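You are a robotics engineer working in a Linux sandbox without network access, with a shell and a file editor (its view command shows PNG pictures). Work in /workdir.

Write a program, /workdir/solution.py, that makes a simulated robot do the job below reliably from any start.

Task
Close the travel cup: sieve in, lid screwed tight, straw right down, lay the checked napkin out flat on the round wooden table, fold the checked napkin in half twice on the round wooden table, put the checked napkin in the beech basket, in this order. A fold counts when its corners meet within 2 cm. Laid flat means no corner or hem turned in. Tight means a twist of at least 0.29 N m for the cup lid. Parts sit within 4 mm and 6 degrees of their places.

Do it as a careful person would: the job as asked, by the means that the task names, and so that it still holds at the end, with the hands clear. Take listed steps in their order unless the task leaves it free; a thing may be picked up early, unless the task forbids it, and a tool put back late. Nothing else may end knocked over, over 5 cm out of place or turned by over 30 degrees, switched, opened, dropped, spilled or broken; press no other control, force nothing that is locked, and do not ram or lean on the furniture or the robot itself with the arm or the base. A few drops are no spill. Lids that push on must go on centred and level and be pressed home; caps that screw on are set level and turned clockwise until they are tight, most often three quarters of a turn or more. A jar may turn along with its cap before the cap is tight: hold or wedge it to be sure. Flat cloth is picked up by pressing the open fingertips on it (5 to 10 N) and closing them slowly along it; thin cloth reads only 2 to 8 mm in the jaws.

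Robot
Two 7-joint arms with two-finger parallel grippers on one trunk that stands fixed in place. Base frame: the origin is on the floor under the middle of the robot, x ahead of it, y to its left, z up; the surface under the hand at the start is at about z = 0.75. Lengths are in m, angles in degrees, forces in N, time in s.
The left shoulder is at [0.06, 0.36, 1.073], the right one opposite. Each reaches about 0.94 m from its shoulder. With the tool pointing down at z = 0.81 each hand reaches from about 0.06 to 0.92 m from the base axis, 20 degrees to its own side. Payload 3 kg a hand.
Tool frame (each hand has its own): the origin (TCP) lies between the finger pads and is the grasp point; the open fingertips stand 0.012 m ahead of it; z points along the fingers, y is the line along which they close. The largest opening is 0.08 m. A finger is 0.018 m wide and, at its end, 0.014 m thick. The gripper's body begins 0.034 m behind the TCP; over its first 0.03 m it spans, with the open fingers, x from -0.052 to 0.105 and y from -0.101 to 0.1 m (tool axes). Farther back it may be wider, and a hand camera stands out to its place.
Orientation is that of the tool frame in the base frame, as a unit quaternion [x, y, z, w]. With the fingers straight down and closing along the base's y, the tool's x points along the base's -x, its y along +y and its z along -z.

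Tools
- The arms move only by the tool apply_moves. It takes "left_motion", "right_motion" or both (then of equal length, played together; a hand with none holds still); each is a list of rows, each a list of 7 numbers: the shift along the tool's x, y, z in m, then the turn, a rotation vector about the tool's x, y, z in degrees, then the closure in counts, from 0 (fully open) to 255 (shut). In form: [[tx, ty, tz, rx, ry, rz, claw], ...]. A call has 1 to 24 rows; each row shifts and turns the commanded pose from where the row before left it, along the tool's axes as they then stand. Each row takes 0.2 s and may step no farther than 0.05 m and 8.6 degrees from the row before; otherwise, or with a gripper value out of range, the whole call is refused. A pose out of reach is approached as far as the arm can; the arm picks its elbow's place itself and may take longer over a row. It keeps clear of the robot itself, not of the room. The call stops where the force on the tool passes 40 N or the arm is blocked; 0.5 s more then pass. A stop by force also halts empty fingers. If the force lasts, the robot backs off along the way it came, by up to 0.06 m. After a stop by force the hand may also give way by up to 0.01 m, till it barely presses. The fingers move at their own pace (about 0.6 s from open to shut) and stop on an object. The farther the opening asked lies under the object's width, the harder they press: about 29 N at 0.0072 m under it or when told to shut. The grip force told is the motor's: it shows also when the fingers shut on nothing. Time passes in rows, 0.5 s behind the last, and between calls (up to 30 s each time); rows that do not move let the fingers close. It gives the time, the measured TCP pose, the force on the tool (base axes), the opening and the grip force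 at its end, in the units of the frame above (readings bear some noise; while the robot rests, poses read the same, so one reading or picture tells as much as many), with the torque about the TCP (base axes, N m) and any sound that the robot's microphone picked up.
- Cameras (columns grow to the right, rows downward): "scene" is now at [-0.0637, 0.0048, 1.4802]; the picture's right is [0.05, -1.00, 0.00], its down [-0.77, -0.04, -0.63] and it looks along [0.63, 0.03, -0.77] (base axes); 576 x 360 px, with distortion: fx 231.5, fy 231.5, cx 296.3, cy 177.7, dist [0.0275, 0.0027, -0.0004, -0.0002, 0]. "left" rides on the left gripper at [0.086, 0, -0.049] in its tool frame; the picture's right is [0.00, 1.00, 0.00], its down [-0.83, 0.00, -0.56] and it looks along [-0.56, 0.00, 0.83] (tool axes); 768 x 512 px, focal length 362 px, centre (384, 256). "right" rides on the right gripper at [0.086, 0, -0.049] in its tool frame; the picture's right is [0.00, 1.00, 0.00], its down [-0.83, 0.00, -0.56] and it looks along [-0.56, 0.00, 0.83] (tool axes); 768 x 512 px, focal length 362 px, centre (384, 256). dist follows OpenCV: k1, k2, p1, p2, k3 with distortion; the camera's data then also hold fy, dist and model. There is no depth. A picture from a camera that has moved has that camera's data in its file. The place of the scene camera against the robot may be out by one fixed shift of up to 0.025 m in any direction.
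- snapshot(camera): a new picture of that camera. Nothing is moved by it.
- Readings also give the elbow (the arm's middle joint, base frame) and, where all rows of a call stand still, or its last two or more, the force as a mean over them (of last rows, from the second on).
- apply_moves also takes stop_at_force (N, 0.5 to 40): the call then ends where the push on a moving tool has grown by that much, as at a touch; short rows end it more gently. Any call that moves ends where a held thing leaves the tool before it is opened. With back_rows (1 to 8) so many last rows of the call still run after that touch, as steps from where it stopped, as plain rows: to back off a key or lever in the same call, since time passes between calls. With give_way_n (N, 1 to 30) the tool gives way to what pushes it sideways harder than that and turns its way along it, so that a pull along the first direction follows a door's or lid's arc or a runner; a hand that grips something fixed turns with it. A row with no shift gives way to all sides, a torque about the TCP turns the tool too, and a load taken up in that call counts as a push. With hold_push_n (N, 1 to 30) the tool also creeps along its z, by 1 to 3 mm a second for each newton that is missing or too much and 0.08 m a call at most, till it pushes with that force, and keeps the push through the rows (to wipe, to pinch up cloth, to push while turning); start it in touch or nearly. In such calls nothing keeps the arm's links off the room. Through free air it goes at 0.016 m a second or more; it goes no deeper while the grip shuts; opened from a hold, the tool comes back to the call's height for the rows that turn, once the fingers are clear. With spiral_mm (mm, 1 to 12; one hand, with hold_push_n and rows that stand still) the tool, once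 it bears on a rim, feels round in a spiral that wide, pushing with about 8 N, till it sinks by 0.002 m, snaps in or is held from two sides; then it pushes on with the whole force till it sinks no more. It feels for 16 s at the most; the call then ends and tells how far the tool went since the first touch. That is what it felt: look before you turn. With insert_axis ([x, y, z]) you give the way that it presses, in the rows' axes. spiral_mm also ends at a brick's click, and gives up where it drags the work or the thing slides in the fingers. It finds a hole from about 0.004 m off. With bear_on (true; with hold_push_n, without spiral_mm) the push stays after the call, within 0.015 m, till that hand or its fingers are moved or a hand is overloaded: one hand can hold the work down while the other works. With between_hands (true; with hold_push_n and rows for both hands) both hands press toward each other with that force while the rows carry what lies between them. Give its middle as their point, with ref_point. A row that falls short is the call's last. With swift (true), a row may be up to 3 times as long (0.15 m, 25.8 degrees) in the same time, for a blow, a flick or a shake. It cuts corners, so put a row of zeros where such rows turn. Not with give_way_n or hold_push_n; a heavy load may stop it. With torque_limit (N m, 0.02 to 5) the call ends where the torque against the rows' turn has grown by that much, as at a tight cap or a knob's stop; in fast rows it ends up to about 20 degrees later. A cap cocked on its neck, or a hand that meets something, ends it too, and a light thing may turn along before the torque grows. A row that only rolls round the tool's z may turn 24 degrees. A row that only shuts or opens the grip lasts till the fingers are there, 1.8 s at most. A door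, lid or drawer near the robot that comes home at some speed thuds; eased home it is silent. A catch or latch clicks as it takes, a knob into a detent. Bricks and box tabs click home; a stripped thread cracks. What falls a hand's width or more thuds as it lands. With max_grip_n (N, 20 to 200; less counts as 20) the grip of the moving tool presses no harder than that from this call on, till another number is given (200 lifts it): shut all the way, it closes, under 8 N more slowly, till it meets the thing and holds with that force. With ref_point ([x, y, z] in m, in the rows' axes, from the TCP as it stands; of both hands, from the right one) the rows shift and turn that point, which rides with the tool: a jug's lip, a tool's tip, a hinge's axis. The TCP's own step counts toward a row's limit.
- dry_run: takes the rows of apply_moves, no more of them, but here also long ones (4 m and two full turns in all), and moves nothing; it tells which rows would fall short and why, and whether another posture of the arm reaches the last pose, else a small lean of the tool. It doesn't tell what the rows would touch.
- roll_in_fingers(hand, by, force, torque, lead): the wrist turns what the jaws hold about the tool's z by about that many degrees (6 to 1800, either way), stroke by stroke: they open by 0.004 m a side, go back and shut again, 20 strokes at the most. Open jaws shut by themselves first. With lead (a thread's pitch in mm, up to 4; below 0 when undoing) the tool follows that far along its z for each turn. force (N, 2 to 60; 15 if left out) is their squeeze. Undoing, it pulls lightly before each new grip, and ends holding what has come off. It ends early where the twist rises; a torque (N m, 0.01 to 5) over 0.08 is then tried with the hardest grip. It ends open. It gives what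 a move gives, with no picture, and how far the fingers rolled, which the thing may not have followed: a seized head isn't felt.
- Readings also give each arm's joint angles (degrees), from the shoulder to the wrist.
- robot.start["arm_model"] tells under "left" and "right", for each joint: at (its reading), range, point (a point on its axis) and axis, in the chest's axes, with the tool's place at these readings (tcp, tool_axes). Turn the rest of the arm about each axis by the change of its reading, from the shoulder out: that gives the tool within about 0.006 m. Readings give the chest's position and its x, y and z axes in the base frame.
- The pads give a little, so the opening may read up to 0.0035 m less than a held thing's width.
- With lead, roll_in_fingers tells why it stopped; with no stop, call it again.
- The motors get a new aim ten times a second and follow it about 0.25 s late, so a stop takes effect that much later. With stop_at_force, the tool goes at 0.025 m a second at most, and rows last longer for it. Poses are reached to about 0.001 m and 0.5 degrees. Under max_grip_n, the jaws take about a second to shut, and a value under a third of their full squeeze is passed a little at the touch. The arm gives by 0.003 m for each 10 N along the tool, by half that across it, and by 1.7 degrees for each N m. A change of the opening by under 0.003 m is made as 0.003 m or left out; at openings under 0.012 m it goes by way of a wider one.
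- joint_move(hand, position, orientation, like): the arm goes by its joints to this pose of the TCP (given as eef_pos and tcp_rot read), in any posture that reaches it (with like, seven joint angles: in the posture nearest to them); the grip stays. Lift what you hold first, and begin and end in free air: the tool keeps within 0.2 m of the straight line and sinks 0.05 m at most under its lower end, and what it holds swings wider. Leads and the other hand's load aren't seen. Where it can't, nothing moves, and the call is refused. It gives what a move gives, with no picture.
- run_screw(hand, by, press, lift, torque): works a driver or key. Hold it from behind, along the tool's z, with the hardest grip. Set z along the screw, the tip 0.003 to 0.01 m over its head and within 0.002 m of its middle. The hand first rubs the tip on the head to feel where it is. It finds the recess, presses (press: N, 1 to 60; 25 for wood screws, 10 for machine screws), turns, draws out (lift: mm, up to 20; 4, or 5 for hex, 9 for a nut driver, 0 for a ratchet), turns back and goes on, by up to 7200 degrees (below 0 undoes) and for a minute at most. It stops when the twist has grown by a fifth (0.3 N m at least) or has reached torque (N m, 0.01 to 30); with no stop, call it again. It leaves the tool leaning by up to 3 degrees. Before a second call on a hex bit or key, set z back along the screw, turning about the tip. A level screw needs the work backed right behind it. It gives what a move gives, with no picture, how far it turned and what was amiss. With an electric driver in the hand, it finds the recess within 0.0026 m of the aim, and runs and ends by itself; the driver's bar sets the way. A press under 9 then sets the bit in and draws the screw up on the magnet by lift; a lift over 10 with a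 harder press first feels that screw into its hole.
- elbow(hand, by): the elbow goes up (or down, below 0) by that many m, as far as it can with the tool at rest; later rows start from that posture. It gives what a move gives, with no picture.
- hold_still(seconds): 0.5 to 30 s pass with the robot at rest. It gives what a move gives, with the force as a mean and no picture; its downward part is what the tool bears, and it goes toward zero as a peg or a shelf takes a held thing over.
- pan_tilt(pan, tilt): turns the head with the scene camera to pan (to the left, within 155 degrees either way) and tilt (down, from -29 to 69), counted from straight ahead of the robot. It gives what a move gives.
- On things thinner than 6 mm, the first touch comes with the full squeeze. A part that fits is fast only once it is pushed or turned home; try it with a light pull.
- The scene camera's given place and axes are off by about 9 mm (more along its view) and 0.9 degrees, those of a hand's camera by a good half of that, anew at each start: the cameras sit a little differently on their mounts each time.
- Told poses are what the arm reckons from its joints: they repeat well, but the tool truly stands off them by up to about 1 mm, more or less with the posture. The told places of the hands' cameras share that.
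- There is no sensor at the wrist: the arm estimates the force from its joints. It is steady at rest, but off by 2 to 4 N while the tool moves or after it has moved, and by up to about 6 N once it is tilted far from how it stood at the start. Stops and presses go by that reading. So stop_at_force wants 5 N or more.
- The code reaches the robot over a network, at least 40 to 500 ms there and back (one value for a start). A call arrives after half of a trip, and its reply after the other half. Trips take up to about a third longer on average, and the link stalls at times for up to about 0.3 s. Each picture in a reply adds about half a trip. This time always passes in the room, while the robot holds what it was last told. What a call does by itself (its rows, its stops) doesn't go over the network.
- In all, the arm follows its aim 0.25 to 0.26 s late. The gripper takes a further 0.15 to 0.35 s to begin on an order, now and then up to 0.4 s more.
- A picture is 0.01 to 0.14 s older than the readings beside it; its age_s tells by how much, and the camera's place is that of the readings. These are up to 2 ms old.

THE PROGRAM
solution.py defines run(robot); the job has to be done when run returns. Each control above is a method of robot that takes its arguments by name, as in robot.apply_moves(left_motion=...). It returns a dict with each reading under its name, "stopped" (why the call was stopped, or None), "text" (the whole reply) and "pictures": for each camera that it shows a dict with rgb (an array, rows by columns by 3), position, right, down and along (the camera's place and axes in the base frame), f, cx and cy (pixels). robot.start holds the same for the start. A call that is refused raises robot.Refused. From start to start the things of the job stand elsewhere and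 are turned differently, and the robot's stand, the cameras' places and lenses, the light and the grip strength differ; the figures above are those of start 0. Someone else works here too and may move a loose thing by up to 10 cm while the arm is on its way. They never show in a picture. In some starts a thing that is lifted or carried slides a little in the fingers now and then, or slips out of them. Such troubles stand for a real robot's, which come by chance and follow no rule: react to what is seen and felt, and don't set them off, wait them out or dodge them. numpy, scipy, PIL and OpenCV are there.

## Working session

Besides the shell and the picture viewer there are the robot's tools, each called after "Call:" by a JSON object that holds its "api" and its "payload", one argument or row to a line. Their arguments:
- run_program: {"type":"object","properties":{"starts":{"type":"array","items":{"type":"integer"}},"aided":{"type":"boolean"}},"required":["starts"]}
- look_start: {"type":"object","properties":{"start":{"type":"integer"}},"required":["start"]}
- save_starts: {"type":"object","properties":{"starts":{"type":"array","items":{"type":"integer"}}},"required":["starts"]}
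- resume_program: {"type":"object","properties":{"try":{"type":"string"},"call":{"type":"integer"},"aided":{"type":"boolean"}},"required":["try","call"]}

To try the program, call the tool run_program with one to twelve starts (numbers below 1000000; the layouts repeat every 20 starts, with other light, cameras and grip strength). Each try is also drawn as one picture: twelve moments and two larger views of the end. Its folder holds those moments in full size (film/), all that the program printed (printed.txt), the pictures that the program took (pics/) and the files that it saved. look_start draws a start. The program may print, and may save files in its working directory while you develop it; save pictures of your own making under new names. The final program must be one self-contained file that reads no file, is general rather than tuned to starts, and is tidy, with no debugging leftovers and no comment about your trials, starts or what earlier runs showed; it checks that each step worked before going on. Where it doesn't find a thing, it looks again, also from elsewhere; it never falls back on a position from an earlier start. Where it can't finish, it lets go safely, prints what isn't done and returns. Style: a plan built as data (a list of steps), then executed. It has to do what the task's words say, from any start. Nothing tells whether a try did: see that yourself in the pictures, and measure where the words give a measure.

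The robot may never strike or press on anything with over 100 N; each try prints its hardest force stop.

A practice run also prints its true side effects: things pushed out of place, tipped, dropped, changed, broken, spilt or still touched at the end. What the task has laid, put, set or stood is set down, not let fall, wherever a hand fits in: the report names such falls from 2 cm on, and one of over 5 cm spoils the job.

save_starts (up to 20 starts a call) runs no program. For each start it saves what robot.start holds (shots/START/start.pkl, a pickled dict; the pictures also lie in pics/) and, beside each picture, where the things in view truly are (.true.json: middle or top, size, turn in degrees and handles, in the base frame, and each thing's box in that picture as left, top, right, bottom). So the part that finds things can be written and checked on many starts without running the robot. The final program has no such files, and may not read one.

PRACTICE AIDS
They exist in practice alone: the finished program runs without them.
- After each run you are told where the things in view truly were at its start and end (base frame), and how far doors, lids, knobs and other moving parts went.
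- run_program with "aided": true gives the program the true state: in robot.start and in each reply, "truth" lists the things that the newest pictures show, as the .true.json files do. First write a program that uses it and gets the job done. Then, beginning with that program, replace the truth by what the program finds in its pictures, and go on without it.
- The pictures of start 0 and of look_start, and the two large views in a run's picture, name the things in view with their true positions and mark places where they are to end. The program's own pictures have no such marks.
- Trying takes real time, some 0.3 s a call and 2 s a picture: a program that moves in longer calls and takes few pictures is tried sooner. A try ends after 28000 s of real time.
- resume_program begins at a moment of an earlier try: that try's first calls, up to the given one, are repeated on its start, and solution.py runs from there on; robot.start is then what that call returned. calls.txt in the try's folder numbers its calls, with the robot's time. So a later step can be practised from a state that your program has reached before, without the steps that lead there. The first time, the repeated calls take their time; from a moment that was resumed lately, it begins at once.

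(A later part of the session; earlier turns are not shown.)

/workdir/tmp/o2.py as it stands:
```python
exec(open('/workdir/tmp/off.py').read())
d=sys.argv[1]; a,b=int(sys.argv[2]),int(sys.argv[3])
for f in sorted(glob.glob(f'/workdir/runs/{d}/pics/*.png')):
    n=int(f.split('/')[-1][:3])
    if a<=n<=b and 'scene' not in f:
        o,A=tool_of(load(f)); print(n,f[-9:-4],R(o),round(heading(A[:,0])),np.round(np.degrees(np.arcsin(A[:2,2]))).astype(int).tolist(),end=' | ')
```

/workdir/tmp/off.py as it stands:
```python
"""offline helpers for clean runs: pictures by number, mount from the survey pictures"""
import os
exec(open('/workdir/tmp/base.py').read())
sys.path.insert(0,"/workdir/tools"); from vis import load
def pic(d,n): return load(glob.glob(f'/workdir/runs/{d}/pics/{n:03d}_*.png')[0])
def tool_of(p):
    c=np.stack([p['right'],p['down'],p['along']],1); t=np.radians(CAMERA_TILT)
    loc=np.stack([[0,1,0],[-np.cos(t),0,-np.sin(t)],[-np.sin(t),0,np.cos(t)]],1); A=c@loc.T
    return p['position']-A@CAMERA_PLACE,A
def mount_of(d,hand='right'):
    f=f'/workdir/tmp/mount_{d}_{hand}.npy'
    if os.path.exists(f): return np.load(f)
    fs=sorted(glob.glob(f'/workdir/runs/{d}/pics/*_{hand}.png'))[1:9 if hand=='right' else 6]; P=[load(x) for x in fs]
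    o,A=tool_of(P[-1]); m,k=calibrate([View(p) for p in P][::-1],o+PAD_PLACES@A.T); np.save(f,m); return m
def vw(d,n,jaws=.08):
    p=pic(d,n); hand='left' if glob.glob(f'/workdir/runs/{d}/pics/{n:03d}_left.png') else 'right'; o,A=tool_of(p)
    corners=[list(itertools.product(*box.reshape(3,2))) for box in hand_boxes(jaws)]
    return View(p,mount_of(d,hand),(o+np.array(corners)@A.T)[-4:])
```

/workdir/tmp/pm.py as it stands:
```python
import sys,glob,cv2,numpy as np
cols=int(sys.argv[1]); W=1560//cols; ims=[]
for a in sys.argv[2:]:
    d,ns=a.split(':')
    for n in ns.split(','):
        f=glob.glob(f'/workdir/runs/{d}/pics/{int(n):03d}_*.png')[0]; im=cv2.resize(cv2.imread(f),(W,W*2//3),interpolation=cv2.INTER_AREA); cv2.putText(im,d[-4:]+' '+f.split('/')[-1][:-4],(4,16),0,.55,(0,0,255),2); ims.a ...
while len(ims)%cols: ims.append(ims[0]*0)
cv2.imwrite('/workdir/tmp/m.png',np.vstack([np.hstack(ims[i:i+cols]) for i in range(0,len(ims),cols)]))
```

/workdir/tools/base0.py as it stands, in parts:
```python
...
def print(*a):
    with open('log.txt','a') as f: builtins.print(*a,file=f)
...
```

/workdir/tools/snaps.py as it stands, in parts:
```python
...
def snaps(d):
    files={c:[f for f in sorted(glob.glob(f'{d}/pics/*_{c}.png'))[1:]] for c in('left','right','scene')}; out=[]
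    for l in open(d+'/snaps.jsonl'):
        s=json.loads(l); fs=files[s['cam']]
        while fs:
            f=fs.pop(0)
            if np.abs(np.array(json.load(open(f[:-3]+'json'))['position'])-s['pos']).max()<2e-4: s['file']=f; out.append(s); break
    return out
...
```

```bash
cd /workdir; grep -n "^#\(7[0-9]\|8[0-9]\|9[0-9]\|10[0-9]\|11[0-9]\) " runs/047_start302/log.txt | cut -c1-230 | tail -42
```

```text
83:#78 PIC right hold_cup<screw_lid<_run_code cup[612,-138,814] sieve[613,-139,869] straw[711,-56,849] lid[612,-138,886]
84:#79 t156 screw_lid<_run_code<_run_module_as_main r[612,-140,960] F[1,-1,0] T-0.15 w0.08 g0 q[-6,18,29,115,-11,50,-171] 
85:#80 t158 screw_lid<_run_code<_run_module_as_main r[613,-139,891] F[0,0,-1] T0.05 w0.08 g0 q[-4,25,27,117,-16,42,-167] 
86:#81 t160 screw_lid<_run_code<_run_module_as_main r[613,-138,891] F[0,2,1] T-0.15 w0.0602 g38 q[-4,25,27,117,-16,42,-168] 
87:#82 t168 screw_lid<_run_code<_run_module_as_main r[613,-138,890] F[0,2,-1] T0.1 w0.0602 g38 q[5,23,18,117,-10,41,-111] 
88:#83 t170 screw_lid<_run_code<_run_module_as_main r[613,-138,891] F[0,0,0] T0.01 w0.08 g0 q[5,23,18,117,-10,41,-112] 
89:#84 t172 screw_lid<_run_code<_run_module_as_main r[612,-138,891] F[1,0,0] T0.03 w0.08 g0 q[-5,25,28,117,-17,42,-167] 
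90:#85 t174 screw_lid<_run_code<_run_module_as_main r[613,-138,891] F[1,0,0] T0.04 w0.08 g0 q[-5,25,28,117,-17,42,-167] 
91:#86 t176 screw_lid<_run_code<_run_module_as_main r[612,-138,891] F[1,0,0] T0.1 w0.06 g38 q[-5,25,28,117,-17,42,-167] 
92:#87 t180 screw_lid<_run_code<_run_module_as_main r[612,-138,890] F[0,-1,-2] T0.09 w0.06 g39 q[6,23,17,117,-10,41,-112] 
93:#88 t182 screw_lid<_run_code<_run_module_as_main r[613,-138,890] F[0,-1,-1] T0.01 w0.0799 g0 q[6,23,17,117,-10,41,-112] 
94:#89 t184 screw_lid<_run_code<_run_module_as_main r[613,-139,891] F[1,-1,0] T-0.14 w0.0799 g0 q[-5,25,27,117,-16,42,-167] 
95:#90 t185 screw_lid<_run_code<_run_module_as_main r[613,-139,891] F[1,-1,0] T-0.14 w0.0799 g0 q[-5,25,27,117,-16,42,-167] 
96:#91 t187 screw_lid<_run_code<_run_module_as_main r[613,-138,891] F[0,0,2] T0.03 w0.0602 g38 q[-5,25,27,117,-16,42,-167] 
97:#92 t192 screw_lid<_run_code<_run_module_as_main r[613,-138,890] F[1,2,-2] T-0.03 w0.0602 g38 q[4,23,18,117,-10,41,-111] 
98:#93 t194 screw_lid<_run_code<_run_module_as_main r[613,-138,890] F[2,0,-2] T-0.13 w0.08 g0 q[4,23,18,117,-10,41,-111] 
99:#94 t196 screw_lid<_run_code<_run_module_as_main r[613,-138,891] F[-1,2,-2] T-0.07 w0.08 g0 q[-4,24,26,117,-16,42,-168] 
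100:#95 t197 screw_lid<_run_code<_run_module_as_main r[613,-138,891] F[-1,2,-2] T-0.1 w0.08 g0 q[-4,24,26,117,-16,42,-167] 
101:#96 t199 screw_lid<_run_code<_run_module_as_main r[613,-138,891] F[-1,3,-2] T-0.06 w0.0602 g38 q[-4,24,26,117,-16,42,-167] 
102:#97 t204 screw_lid<_run_code<_run_module_as_main r[613,-138,890] F[0,1,0] T-0.14 w0.0602 g38 q[6,23,17,117,-10,41,-111] 
103:#98 t206 screw_lid<_run_code<_run_module_as_main r[613,-139,890] F[0,0,0] T-0.09 w0.08 g0 q[5,23,17,117,-10,41,-112] 
104:#99 t208 screw_lid<_run_code<_run_module_as_main r[613,-139,891] F[1,-1,-2] T-0.07 w0.08 g0 q[-5,25,28,117,-16,42,-167] 
105:#100 t209 screw_lid<_run_code<_run_module_as_main r[613,-139,889] F[1,-2,-1] T0.04 w0.08 g0 q[-5,25,27,117,-17,42,-167] 
106:#101 t211 screw_lid<_run_code<_run_module_as_main r[613,-138,889] F[1,-1,-1] T0.15 w0.06 g38 q[-5,25,28,117,-17,42,-167] 
107:#102 t214 screw_lid<_run_code<_run_module_as_main r[613,-138,889] F[1,1,0] T-0.28 w0.06 g38 q[-2,24,24,117,-14,42,-147] stopped in row 8 (right hand): the torque grew by the amount asked
108:#103 t215 tighten<screw_lid<_run_code r[613,-138,889] F[2,0,-1] T-0.06 w0.06 g38 q[-2,24,24,117,-14,42,-147] 
109:#104 t217 tighten<screw_lid<_run_code r[613,-138,889] F[2,-1,-1] T0.11 w0.06 g38 q[-2,24,24,117,-14,42,-147] 
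110:#105 t218 tighten<screw_lid<_run_code r[613,-138,889] F[2,-1,-1] T0.28 w0.06 g38 q[-1,24,24,117,-14,42,-146] 
111:#106 t220 tighten<screw_lid<_run_code r[613,-138,889] F[3,-1,-1] T0.45 w0.06 g38 q[-1,24,24,117,-14,42,-146] 
112:#107 t222 screw_lid<_run_code<_run_module_as_main r[613,-138,889] F[1,0,-2] T-0.04 w0.0799 g0 q[-1,24,24,117,-14,42,-145] 
113:#108 t223 screw_lid<_run_code<_run_module_as_main r[612,-139,980] F[2,1,-2] T0.04 w0.0799 g0 q[-4,15,27,115,-8,52,-149] 
114:#109 t224 leave_cup<screw_lid<_run_code l[613,-139,818] F[1,2,0] T-0.28 w0.0798 g0 q[-80,-84,116,93,-98,26,3] 
115:#110 t226 leave_cup<screw_lid<_run_code l[534,-126,818] F[1,3,0] T-0.16 w0.0798 g0 q[-67,-81,117,107,-96,28,5] 
116:#111 t228 leave_cup<screw_lid<_run_code l[476,-115,936] F[2,1,-1] T-0.33 w0.0798 g0 q[-52,-68,106,122,-101,24,0] 
117:#112 PIC right is_lid_tight<_run_code<_run_module_as_main cup[569,-117,814] sieve[569,-117,869] straw[696,-57,849] lid[569,-117,883]
120:#113 t233 travel<hover<pick r[713,-57,984] F[0,0,-1] T-0.1 w0.0399 g0 q[15,36,13,80,-8,65,-60] 
121:#114 PIC right hover<pick<insert_straw cup[569,-117,814] sieve[569,-117,869] straw[696,-57,849] lid[569,-117,883]
122:#115 t235 travel<hover<pick r[697,-56,984] F[0,-1,-2] T-0.06 w0.0399 g0 q[15,33,13,85,-8,63,-60] 
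123:#116 PIC right hover<pick<insert_straw cup[569,-117,814] sieve[569,-117,869] straw[696,-57,849] lid[569,-117,883]
124:#117 t238 travel<pick<insert_straw r[696,-55,969] F[1,0,1] T0.01 w0.0399 g0 q[15,34,13,86,-8,61,-59] 
125:#118 PIC right expect<pick<insert_straw cup[569,-117,814] sieve[569,-117,869] straw[696,-57,849] lid[569,-117,883]
126:#119 t242 pick<insert_straw<_run_code r[696,-56,925] F[1,0,-2] T-0.13 w0.0399 g0 q[15,37,13,88,-9,56,-59] 
```

```bash
cd /workdir; python3 - <<'E'
import json
for l in open('runs/047_start302/snaps.jsonl'):
    s=json.loads(l)
    if s['call'] in (66,70,74,78,112,114):
        print(s['call'],s['tag'])
        for x in s['truth']:
            if x['name'].split()[-1] in('tray','cup','block','straw','holder','stand'): print('  ',x['name'],x.get('centre'),x.get('turn'),x.get('size'),x.get('tilt'))
E
grep -n "^#\(6[0-9]\|7[0-8]\) " runs/047_start302/log.txt | cut -c1-200; cat src/a_head.py | sed -n 1,45p; cat src/c_things.py
```

```text
66 hover<hold_cup<screw_lid
   travel cup [0.612, -0.14, 0.814] None [0.054, 0.053, 0.12] 0
   drinking straw [0.711, -0.056, 0.849] None [0.008, 0.008, 0.19] 0
   cup tray [0.656, -0.101, 0.772] None [0.18, 0.2, 0.044] 0
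70 expect<hold_cup<screw_lid
   travel cup [0.612, -0.14, 0.814] None [0.054, 0.053, 0.12] 0
   drinking straw [0.711, -0.056, 0.849] None [0.008, 0.008, 0.19] 0
   cup tray [0.656, -0.101, 0.772] None [0.18, 0.2, 0.044] 0
74 expect<hold_cup<screw_lid
   travel cup [0.612, -0.14, 0.814] None [0.054, 0.053, 0.12] 0
   drinking straw [0.711, -0.056, 0.849] None [0.008, 0.008, 0.19] 0
   cup tray [0.656, -0.101, 0.772] None [0.18, 0.2, 0.044] 0
78 hold_cup<screw_lid<_run_code
   travel cup [0.612, -0.138, 0.814] None [0.054, 0.053, 0.12] 0
   drinking straw [0.711, -0.056, 0.849] None [0.008, 0.008, 0.19] 0
   cup tray [0.656, -0.101, 0.772] None [0.18, 0.2, 0.044] 0
112 is_lid_tight<_run_code<_run_module_as_main
   travel cup [0.569, -0.117, 0.814] None [0.054, 0.053, 0.12] 0
   drinking straw [0.696, -0.057, 0.849] None [0.008, 0.008, 0.19] 0
   cup tray [0.64, -0.101, 0.772] None [0.18, 0.2, 0.044] 0
114 hover<pick<insert_straw
   travel cup [0.569, -0.117, 0.814] None [0.054, 0.053, 0.12] 0
   drinking straw [0.696, -0.057, 0.849] None [0.008, 0.008, 0.19] 0
   cup tray [0.64, -0.101, 0.772] None [0.18, 0.2, 0.044] 0
64:#60 t124 seat<_run_code<_run_module_as_main r[612,-140,927] F[1,-1,-2] T-0.04 w0.0601 g38 q[3,19,19,117,-9,45,-102] 
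65:#61 t127 lower<seat<_run_code r[612,-140,891] F[2,0,-2] T0.04 w0.0601 g38 q[4,23,18,117,-11,41,-101] stopped in row 5 (right hand): the force on the tool changed by as much as was asked
66:#62 t129 release<seat<_run_code r[612,-140,891] F[2,0,-3] T0.03 w0.08 g0 q[4,23,18,117,-11,41,-101] 
67:#63 t130 release<seat<_run_code r[612,-140,970] F[0,-1,0] T0.0 w0.08 g0 q[2,15,20,115,-7,50,-103] 
68:#64 PIC right is_seated<_run_code<_run_module_as_main cup[612,-140,814] sieve[613,-139,869] straw[711,-56,849] lid[612,-140,886]
70:#65 t133 travel<hover<hold_cup r[612,-139,960] F[0,-2,-1] T-0.04 w0.08 g0 q[0,16,23,116,-9,49,-127] 
71:#66 PIC right hover<hold_cup<screw_lid cup[612,-140,814] sieve[613,-139,869] straw[711,-56,849] lid[612,-140,886]
72:#67 t135 hold_cup<screw_lid<_run_code r[612,-140,960] F[1,-1,-1] T0.24 w0.08 g0 q[-2,17,25,116,-10,49,-142] 
73:#68 t140 hold_cup<screw_lid<_run_code l[470,45,968] F[2,1,0] T0.07 w0.08 g0 q[-53,-42,106,133,-44,50,-53] 
74:#69 t144 hold_cup<screw_lid<_run_code l[464,-114,901] F[1,2,0] T-0.23 w0.08 g0 q[-48,-84,103,122,-88,14,0] 
75:#70 PIC right expect<hold_cup<screw_lid cup[612,-140,814] sieve[613,-139,869] straw[711,-56,849] lid[612,-140,886]
76:#71 t146 hold_cup<screw_lid<_run_code l[503,-122,820] F[0,1,-1] T-0.04 w0.08 g0 q[-60,-84,114,111,-89,24,3] 
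77:#72 PIC right expect<hold_cup<screw_lid cup[612,-140,814] sieve[613,-139,869] straw[711,-56,849] lid[612,-140,886]
78:#73 t148 hold_cup<screw_lid<_run_code l[552,-131,819] F[2,1,1] T-0.2 w0.08 g0 q[-69,-84,115,103,-93,26,3] 
79:#74 PIC right expect<hold_cup<screw_lid cup[612,-140,814] sieve[613,-139,869] straw[711,-56,849] lid[612,-140,886]
80:#75 t152 hold_cup<screw_lid<_run_code l[613,-139,818] F[1,4,-2] T-0.52 w0.08 g0 q[-81,-84,117,93,-97,27,1] 
81:#76 PIC right expect<hold_cup<screw_lid cup[612,-140,814] sieve[613,-139,869] straw[711,-56,849] lid[612,-140,886]
82:#77 t154 hold_cup<screw_lid<_run_code l[613,-139,818] F[1,3,-2] T-0.51 w0.0519 g38 q[-81,-84,117,93,-97,27,1] 
83:#78 PIC right hold_cup<screw_lid<_run_code cup[612,-138,814] sieve[613,-139,869] straw[711,-56,849] lid[612,-138,886]
"""Close the travel cup, then flatten, fold and stow the checked napkin.

Lengths are in metres, angles in degrees, forces in newtons, places in the base frame.
"""
import itertools
import re
from collections import Counter, namedtuple
from contextlib import suppress
from functools import partial

import cv2
import numpy as np
from scipy import ndimage
from scipy.optimize import differential_evolution, least_squares
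from scipy.sparse import coo_matrix
from scipy.sparse.csgraph import connected_components
from scipy.spatial.transform import Rotation

TABLE = 0.75
UP = np.array([0.0, 0.0, 1.0])
HANDS = ("left", "right")
SIDE = {"left": 1, "right": -1}


class Failed(Exception):
    """A step did not come out as it should."""


# ---------------------------------------------------------------- geometry

def unit(azimuth):
    return np.array([np.cos(np.radians(azimuth)), np.sin(np.radians(azimuth)), 0.0])


def heading(vector):
    return np.degrees(np.arctan2(vector[1], vector[0]))


def wrap(angle, middle=0.0, period=360.0):
    return (angle - middle + period / 2) % period - period / 2 + middle


def at(point, z=0.0):
    """The point at another height."""
    return np.array([point[0], point[1], z])

# ---------------------------------------------------------------- the rigid things

TRAY_FLOOR = TABLE + 0.004
TABLE_RADIUS = 0.505
CUP_HEIGHT, SIEVE_HEIGHT, LID_SKIRT, LID_HEIGHT, STRAW_LENGTH = 0.120, 0.039, 0.030, 0.040, 0.190

# The pose of a thing is that of the middle of its rim or top.
SHAPES = {
    "cup": Shape(circles((0.0237, 0.0)), dark),
    "cup wall": Shape(circles((0.0273, 0.0), (0.0273, -0.03)), teal),
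    "sieve": Shape(circles((0.0193, 0.0)), dark),
    "lid": Shape(circles((0.0305, 0.0), (0.0305, -LID_SKIRT)), yellow, 0.02),
    "straw": Shape(circles((0.0027, 0.0), count=24), dark, 0.03, 0.0004, 60),
    "straw tip": Shape(circles((0.004, 0.0), (0.004, 0.025), count=24), orange),
    "tray": Shape(np.vstack([rectangle(0.202, 0.182, 0.01), rectangle(0.198, 0.178, 0.01) - 0.011 * UP]),
                  grey, 0.03, 0.002),
    "basket": Shape(np.vstack([rectangle(0.232, 0.232, 0.02), rectangle(0.227, 0.227, 0.02) - 0.038 * UP]),
                    pale, 0.015, 0.002),
    "table": Shape(circles((TABLE_RADIUS, 0.0), count=240), light, 0.02, 0.004, 900),
}
STANDING = {"cup": TRAY_FLOOR + CUP_HEIGHT, "sieve": TRAY_FLOOR + SIEVE_HEIGHT, "lid": TRAY_FLOOR + LID_SKIRT,
            "straw": TRAY_FLOOR + STRAW_LENGTH, "tray": TABLE + 0.011, "basket": TABLE + 0.038, "table": TABLE}
TURNS = {"tray": range(-90, 90, 3), "basket": range(-45, 45, 3)}


def straw_end(views, places, inward):
    """Which of these places is an end of the straw, if it runs from there in the given directions."""
    votes = 0
    for view, run in itertools.product(views, np.r_[-0.022:-0.005:0.004, 0.002:0.03:0.005, 0.03:0.14:0.015]):
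        pixels = view.pixels(places + run * inward)
        votes = votes + np.sign(run) * view.shows(pixels) * np.clip(view.read(orange, pixels), 0, 0.1)
    return places[np.unravel_index(votes.argmax(), votes.shape)]


def find(views, name, near, reach, z=None):
    """The fit of a thing that stands upright within `reach` of a place, with its top at z."""
    shape, centre = SHAPES[name], at(near, STANDING[name] if z is None else z)
    if name == "straw":
        centre, reach = straw_end(views, grid(centre, reach, 0.002), -UP), 0.016
    pose = match(views, shape, centre, reach, TURNS.get(name, (0,)))
    reaches = (3, 2) if name == "straw" else (8, 4, 2)
    found = fit(views, shape, pose, [0.005, 0.005, 0, 0, 0, 3 * (name in TURNS)], reaches)
    if name == "cup":  # the light shifts the mouth's dark edge; the outer wall is the truer mark
        wall = fit(views, SHAPES["cup wall"], found.pose, [0.003, 0.003, 0, 0, 0, 0], (6, 4, 2))
        return Fit(wall.pose, found.support)
    return found


def trace(views, name, place, tilt=0.0):
    """The fit of a thing that should be close to a place; its size in the pictures tells its distance."""
    return fit(views, SHAPES[name], np.r_[place, 0, 0, 0], [0.003, 0.003, 0.004, tilt, tilt, 0], (16, 8, 4, 2))


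def blob(view, colour, level, z):
    """Where the biggest patch of a colour lies within the arms' reach, if there is one."""
    ground = grid(at((0.6, 0.0), z), 0.7, 0.005)
    pixels = view.pixels(ground)
    patch = view.shows(pixels) & (view.read(colour, pixels) > level) & (length(ground[..., :2]) < 1.0)
    labels, count = ndimage.label(ndimage.binary_dilation(patch, iterations=3))
    sizes = ndimage.sum(patch, labels, range(1, count + 1))
    return ground[patch & (labels == 1 + sizes.argmax())].mean(0) if count and sizes.max() > 20 else None
```

```bash
cd /workdir; cat runs/053_start1013/printed.txt; ls runs/053_start1013/pics | grep png | tr '\n' ' '; ls runs/047_start302/ runs/047_start302/pics | head -30
```

```text
Could not set the lid on: the lid has moved
The job is done.
000_left.png 000_right.png 000_scene.png 001_scene.png 005_right.png 007_right.png 010_right.png 013_right.png 015_right.png 018_right.png 020_right.png 023_right.png 027_left.png 030_left.png 032_left.png 035_left.png 037_left.png 042_right.png 044_right.png 047_right.png 052_right.png 059_right.png 061_right.png 064_right.png 068_right.png 070_right.png 073_right.png 076_right.png 081_right.png 087_right.png 089_right.png 095_right.png 097_right.png 099_right.png 101_right.png 104_right.png 143_right.png 146_right.png 148_right.png 155_left.png 156_right.png 158_left.png 159_right.png 161_right.png 166_right.png 171_right.png 178_right.png 188_right.png 206_right.png 213_right.png 221_right.png 223_right.png 239_right.png 241_right.png 243_right.png 253_right.png 264_left.png 265_right.png 267_right.png 271_right.png 302_right.png 304_right.png 306_right.png 308_right.png 310_right.png 332_right.png 334_right.png 336_right.png runs/047_start302/:
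calls.txt
film
film.png
log.txt
pics
printed.txt
snaps.jsonl
solution.py
state_basket_259.pkl
state_find_0.pkl
state_first_199.pkl
state_flat_136.pkl
state_lid_45.pkl
state_once_176.pkl
state_second_255.pkl
state_sieve_30.pkl
state_stowed_283.pkl
state_straw_112.pkl
state_tight_64.pkl
state_twice_203.pkl

runs/047_start302/pics:
000_left.json
000_left.png
000_right.json
000_right.png
000_scene.json
000_scene.png
001_scene.json
```

```bash
cd /workdir; python3 tmp/pm.py 3 047_start302:76,78,112 053_start1013:101,104,143; sed -n 100,146p runs/053_start1013/calls.txt | awk '{printf "%s %s %s | ", $1,$2,$4}'
```

```text
100 226.9 apply_moves | 101 228.3 apply_moves | 102 230.9 apply_moves | 103 232.1 apply_moves | 104 234.1 apply_moves | 105 236.9 apply_moves | 106 238.6 apply_moves | 107 240.4 apply_moves | 108 242.2 apply_moves | 109 243.9 apply_moves | 110 245.5 apply_moves | 111 247.1 apply_moves | 112 248.7 apply_moves | 113 251.0 apply_moves | 114 252.7 apply_moves | 115 253.2 snapshot | 116 257.9 apply_moves | 117 258.4 snapshot | 118 261.2 apply_moves | 119 261.7 snapshot | 120 265.0 apply_moves | 121 267.3 apply_moves | 122 269.3 apply_moves | 123 271.8 apply_moves | 124 273.6 apply_moves | 125 273.9 snapshot | 126 274.6 snapshot | 127 276.4 apply_moves | 128 276.9 snapshot | 129 277.6 snapshot | 130 280.3 apply_moves | 131 280.8 snapshot | 132 287.7 apply_moves | 133 289.2 apply_moves | 134 291.0 apply_moves | 135 291.4 snapshot | 136 297.4 apply_moves | 137 301.3 apply_moves | 138 306.1 apply_moves | 139 306.7 snapshot | 140 310.0 apply_moves | 141 311.7 apply_moves | 142 313.5 apply_moves | 143 317.0 apply_moves | 144 318.4 apply_moves | 145 322.0 apply_moves | 146 322.4 snapshot | Traceback (most recent call last):
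  File "/workdir/tmp/pm.py", line 6, in <module>
    f=glob.glob(f'/workdir/runs/{d}/pics/{int(n):03d}_*.png')[0]; im=cv2.resize(cv2.imread(f),(W,W*2//3),interpolation=cv2.INTER_AREA); cv2.putText(im,d[-4:]+' '+f.split('/')[-1][:-4],(4,16),0,.55,(0,0,255),2); ims.append(im)
      ~~~~~~~~~~~~~~~~~~~~~~~~~~~~~~~~~~~~~~~~~~~~~~~~~~~~~~~^^^
IndexError: list index out of range
```

View /workdir/tmp/m.png

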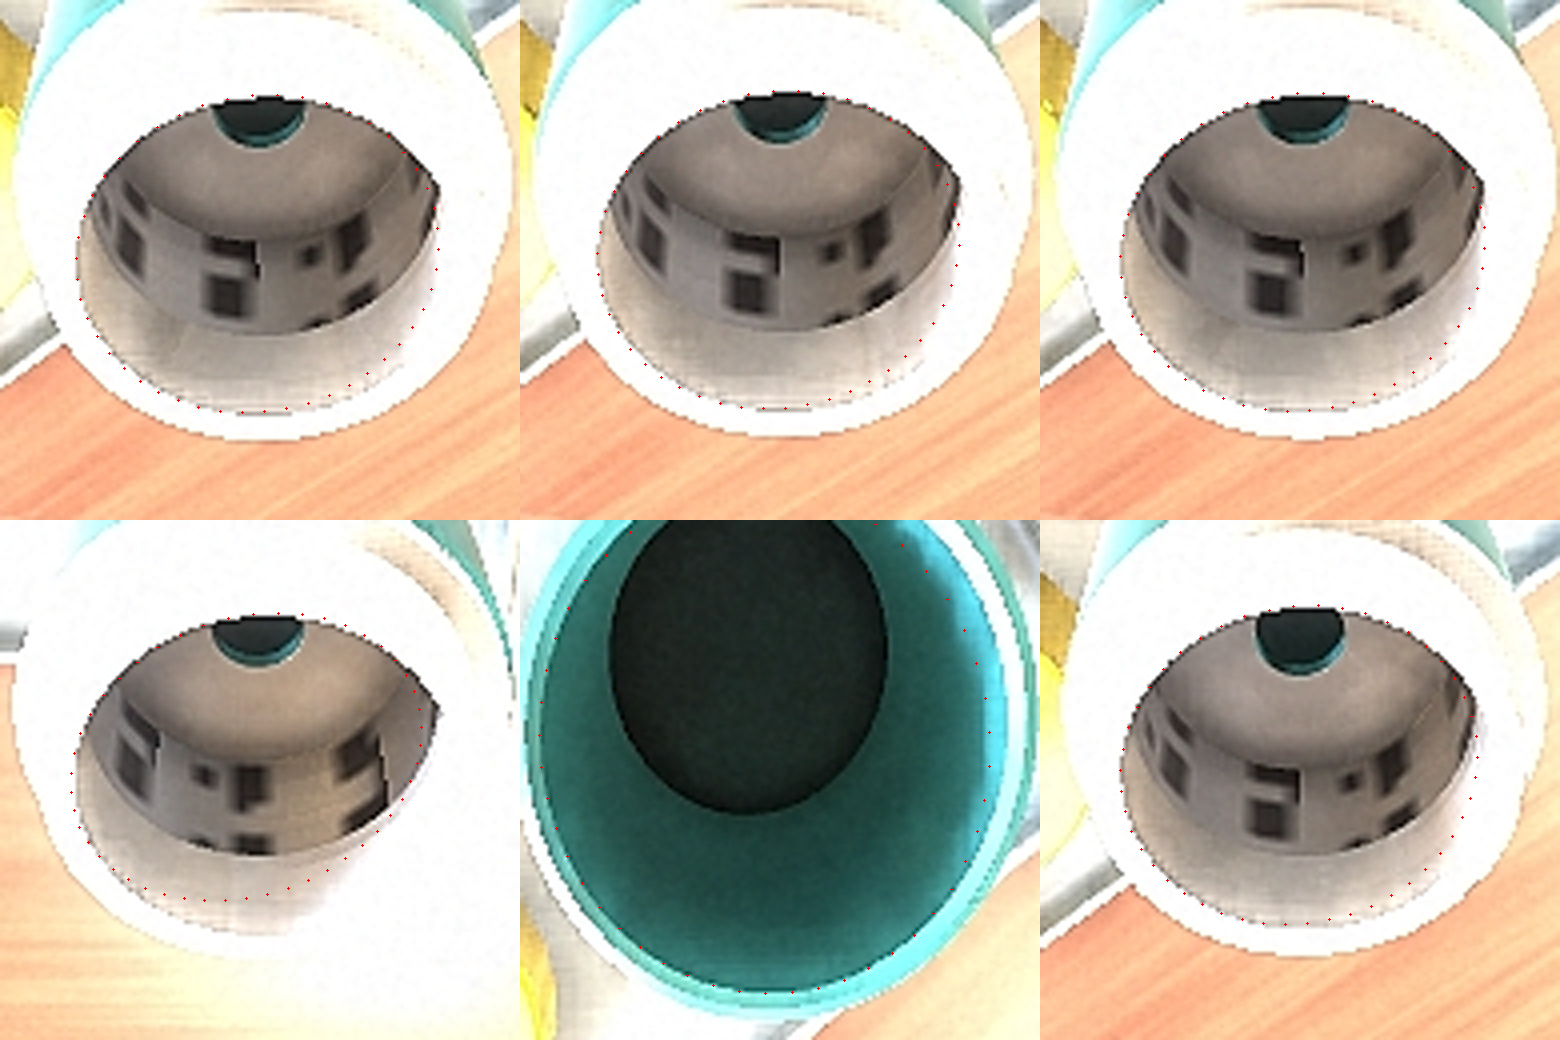

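```bash
cd /workdir; ls runs/047_start302/pics | grep png | tr '\n' ' ' | cut -c1-900; echo; python3 tmp/pm.py 3 053_start1013:99,101,104,143,146,148; grep -n "snapshot" runs/053_start1013/calls.txt | sed -n 14,45p | awk -F: '{printf "%s | ", $2}'
```

```text
000_left.png 000_right.png 000_scene.png 001_scene.png 005_right.png 007_right.png 010_right.png 012_right.png 015_right.png 017_right.png 020_right.png 023_right.png 027_left.png 030_left.png 032_left.png 035_left.png 037_left.png 042_right.png 044_right.png 047_right.png 052_right.png 058_right.png 060_right.png 063_right.png 066_right.png 071_right.png 076_right.png 082_right.png 084_right.png 089_right.png 091_right.png 094_right.png 096_right.png 098_right.png 139_right.png 141_right.png 143_right.png 145_right.png 152_left.png 153_right.png 155_left.png 156_right.png 159_right.png 163_right.png 168_right.png 176_right.png 185_right.png 203_right.png 211_right.png 219_right.png 221_right.png 237_right.png 239_right.png 241_right.png 251_right.png 262_left.png 263_right.png 266_right.png 269_right.png 298_right.png 300_right.png 302_right.png 304_right.png 306_right.png 328_right.png

29 64.3 s snapshot | 32 79.6 s snapshot | 34 84.2 s snapshot | 36 87.0 s snapshot | 40 95.3 s snapshot | 45 104.1 s snapshot | 47 107.7 s snapshot | 49 112.2 s snapshot | 52 118.3 s snapshot | 54 124.1 s snapshot | 56 128.8 s snapshot | 58 131.9 s snapshot | 62 139.4 s snapshot | 67 147.8 s snapshot | 69 153.6 s snapshot | 73 165.3 s snapshot | 75 167.6 s snapshot | 77 169.6 s snapshot | 79 173.5 s snapshot | 81 176.3 s snapshot | 115 253.2 s snapshot | 117 258.4 s snapshot | 119 261.7 s snapshot | 125 273.9 s snapshot | 126 274.6 s snapshot | 128 276.9 s snapshot | 129 277.6 s snapshot | 131 280.8 s snapshot | 135 291.4 s snapshot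 | 139 306.7 s snapshot | 146 322.4 s snapshot | 154 341.4 s snapshot | 
```

View /workdir/tmp/m.png

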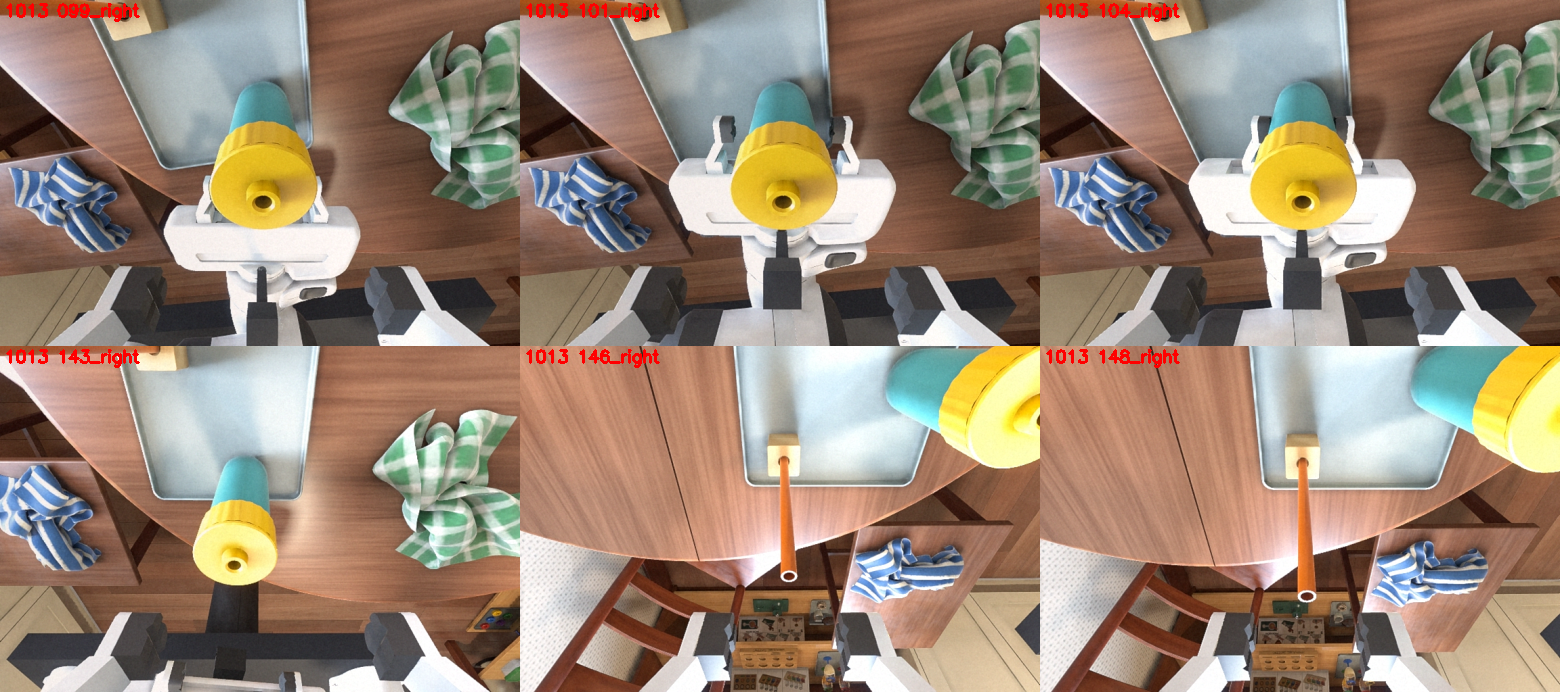

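```bash
cd /workdir; ls runs/053_start1009/pics | grep png | tr '\n' ' ' | cut -c500-1200; echo; python3 tmp/o2.py 053_start1009 200 300
```

```text
44_left.png 145_right.png 147_left.png 148_right.png 151_right.png 155_right.png 160_right.png 168_right.png 177_right.png 196_right.png 203_right.png 211_right.png 227_right.png 229_right.png 231_right.png 241_right.png 252_left.png 254_right.png 256_right.png 259_right.png 270_right.png 272_right.png 274_right.png 277_right.png 279_right.png 

203 right [655, -315, 1091] 180 [-24, 0] | 211 right [654, -319, 1091] 179 [-24, 0] | 227 right [556, -318, 1021] -180 [-24, 0] | 229 right [570, -318, 1021] -180 [-24, 0] | 231 right [570, -317, 1021] -180 [-24, 0] | 241 right [655, -316, 1090] -179 [-24, 0] | 252 _left [378, -236, 778] 95 [-6, -7] | 254 right [389, -370, 779] -86 [-6, 3] | 256 right [557, -372, 802] -88 [4, 2] | 259 right [583, -388, 768] -94 [4, 0] | 270 right [537, -301, 1021] -180 [-24, 0] | 272 right [638, -320, 1020] -180 [-24, 0] | 274 right [636, -320, 1020] -180 [-24, 0] | 277 right [636, -320, 1020] -180 [-24, 0] | 279 right [636, -320, 1020] -180 [-24, 0] | 
```

```bash
cd /workdir; python3 tmp/pm.py 3 053_start1009:227,231,241,252,254,256,259,270,279
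```

```text
(no output)
```

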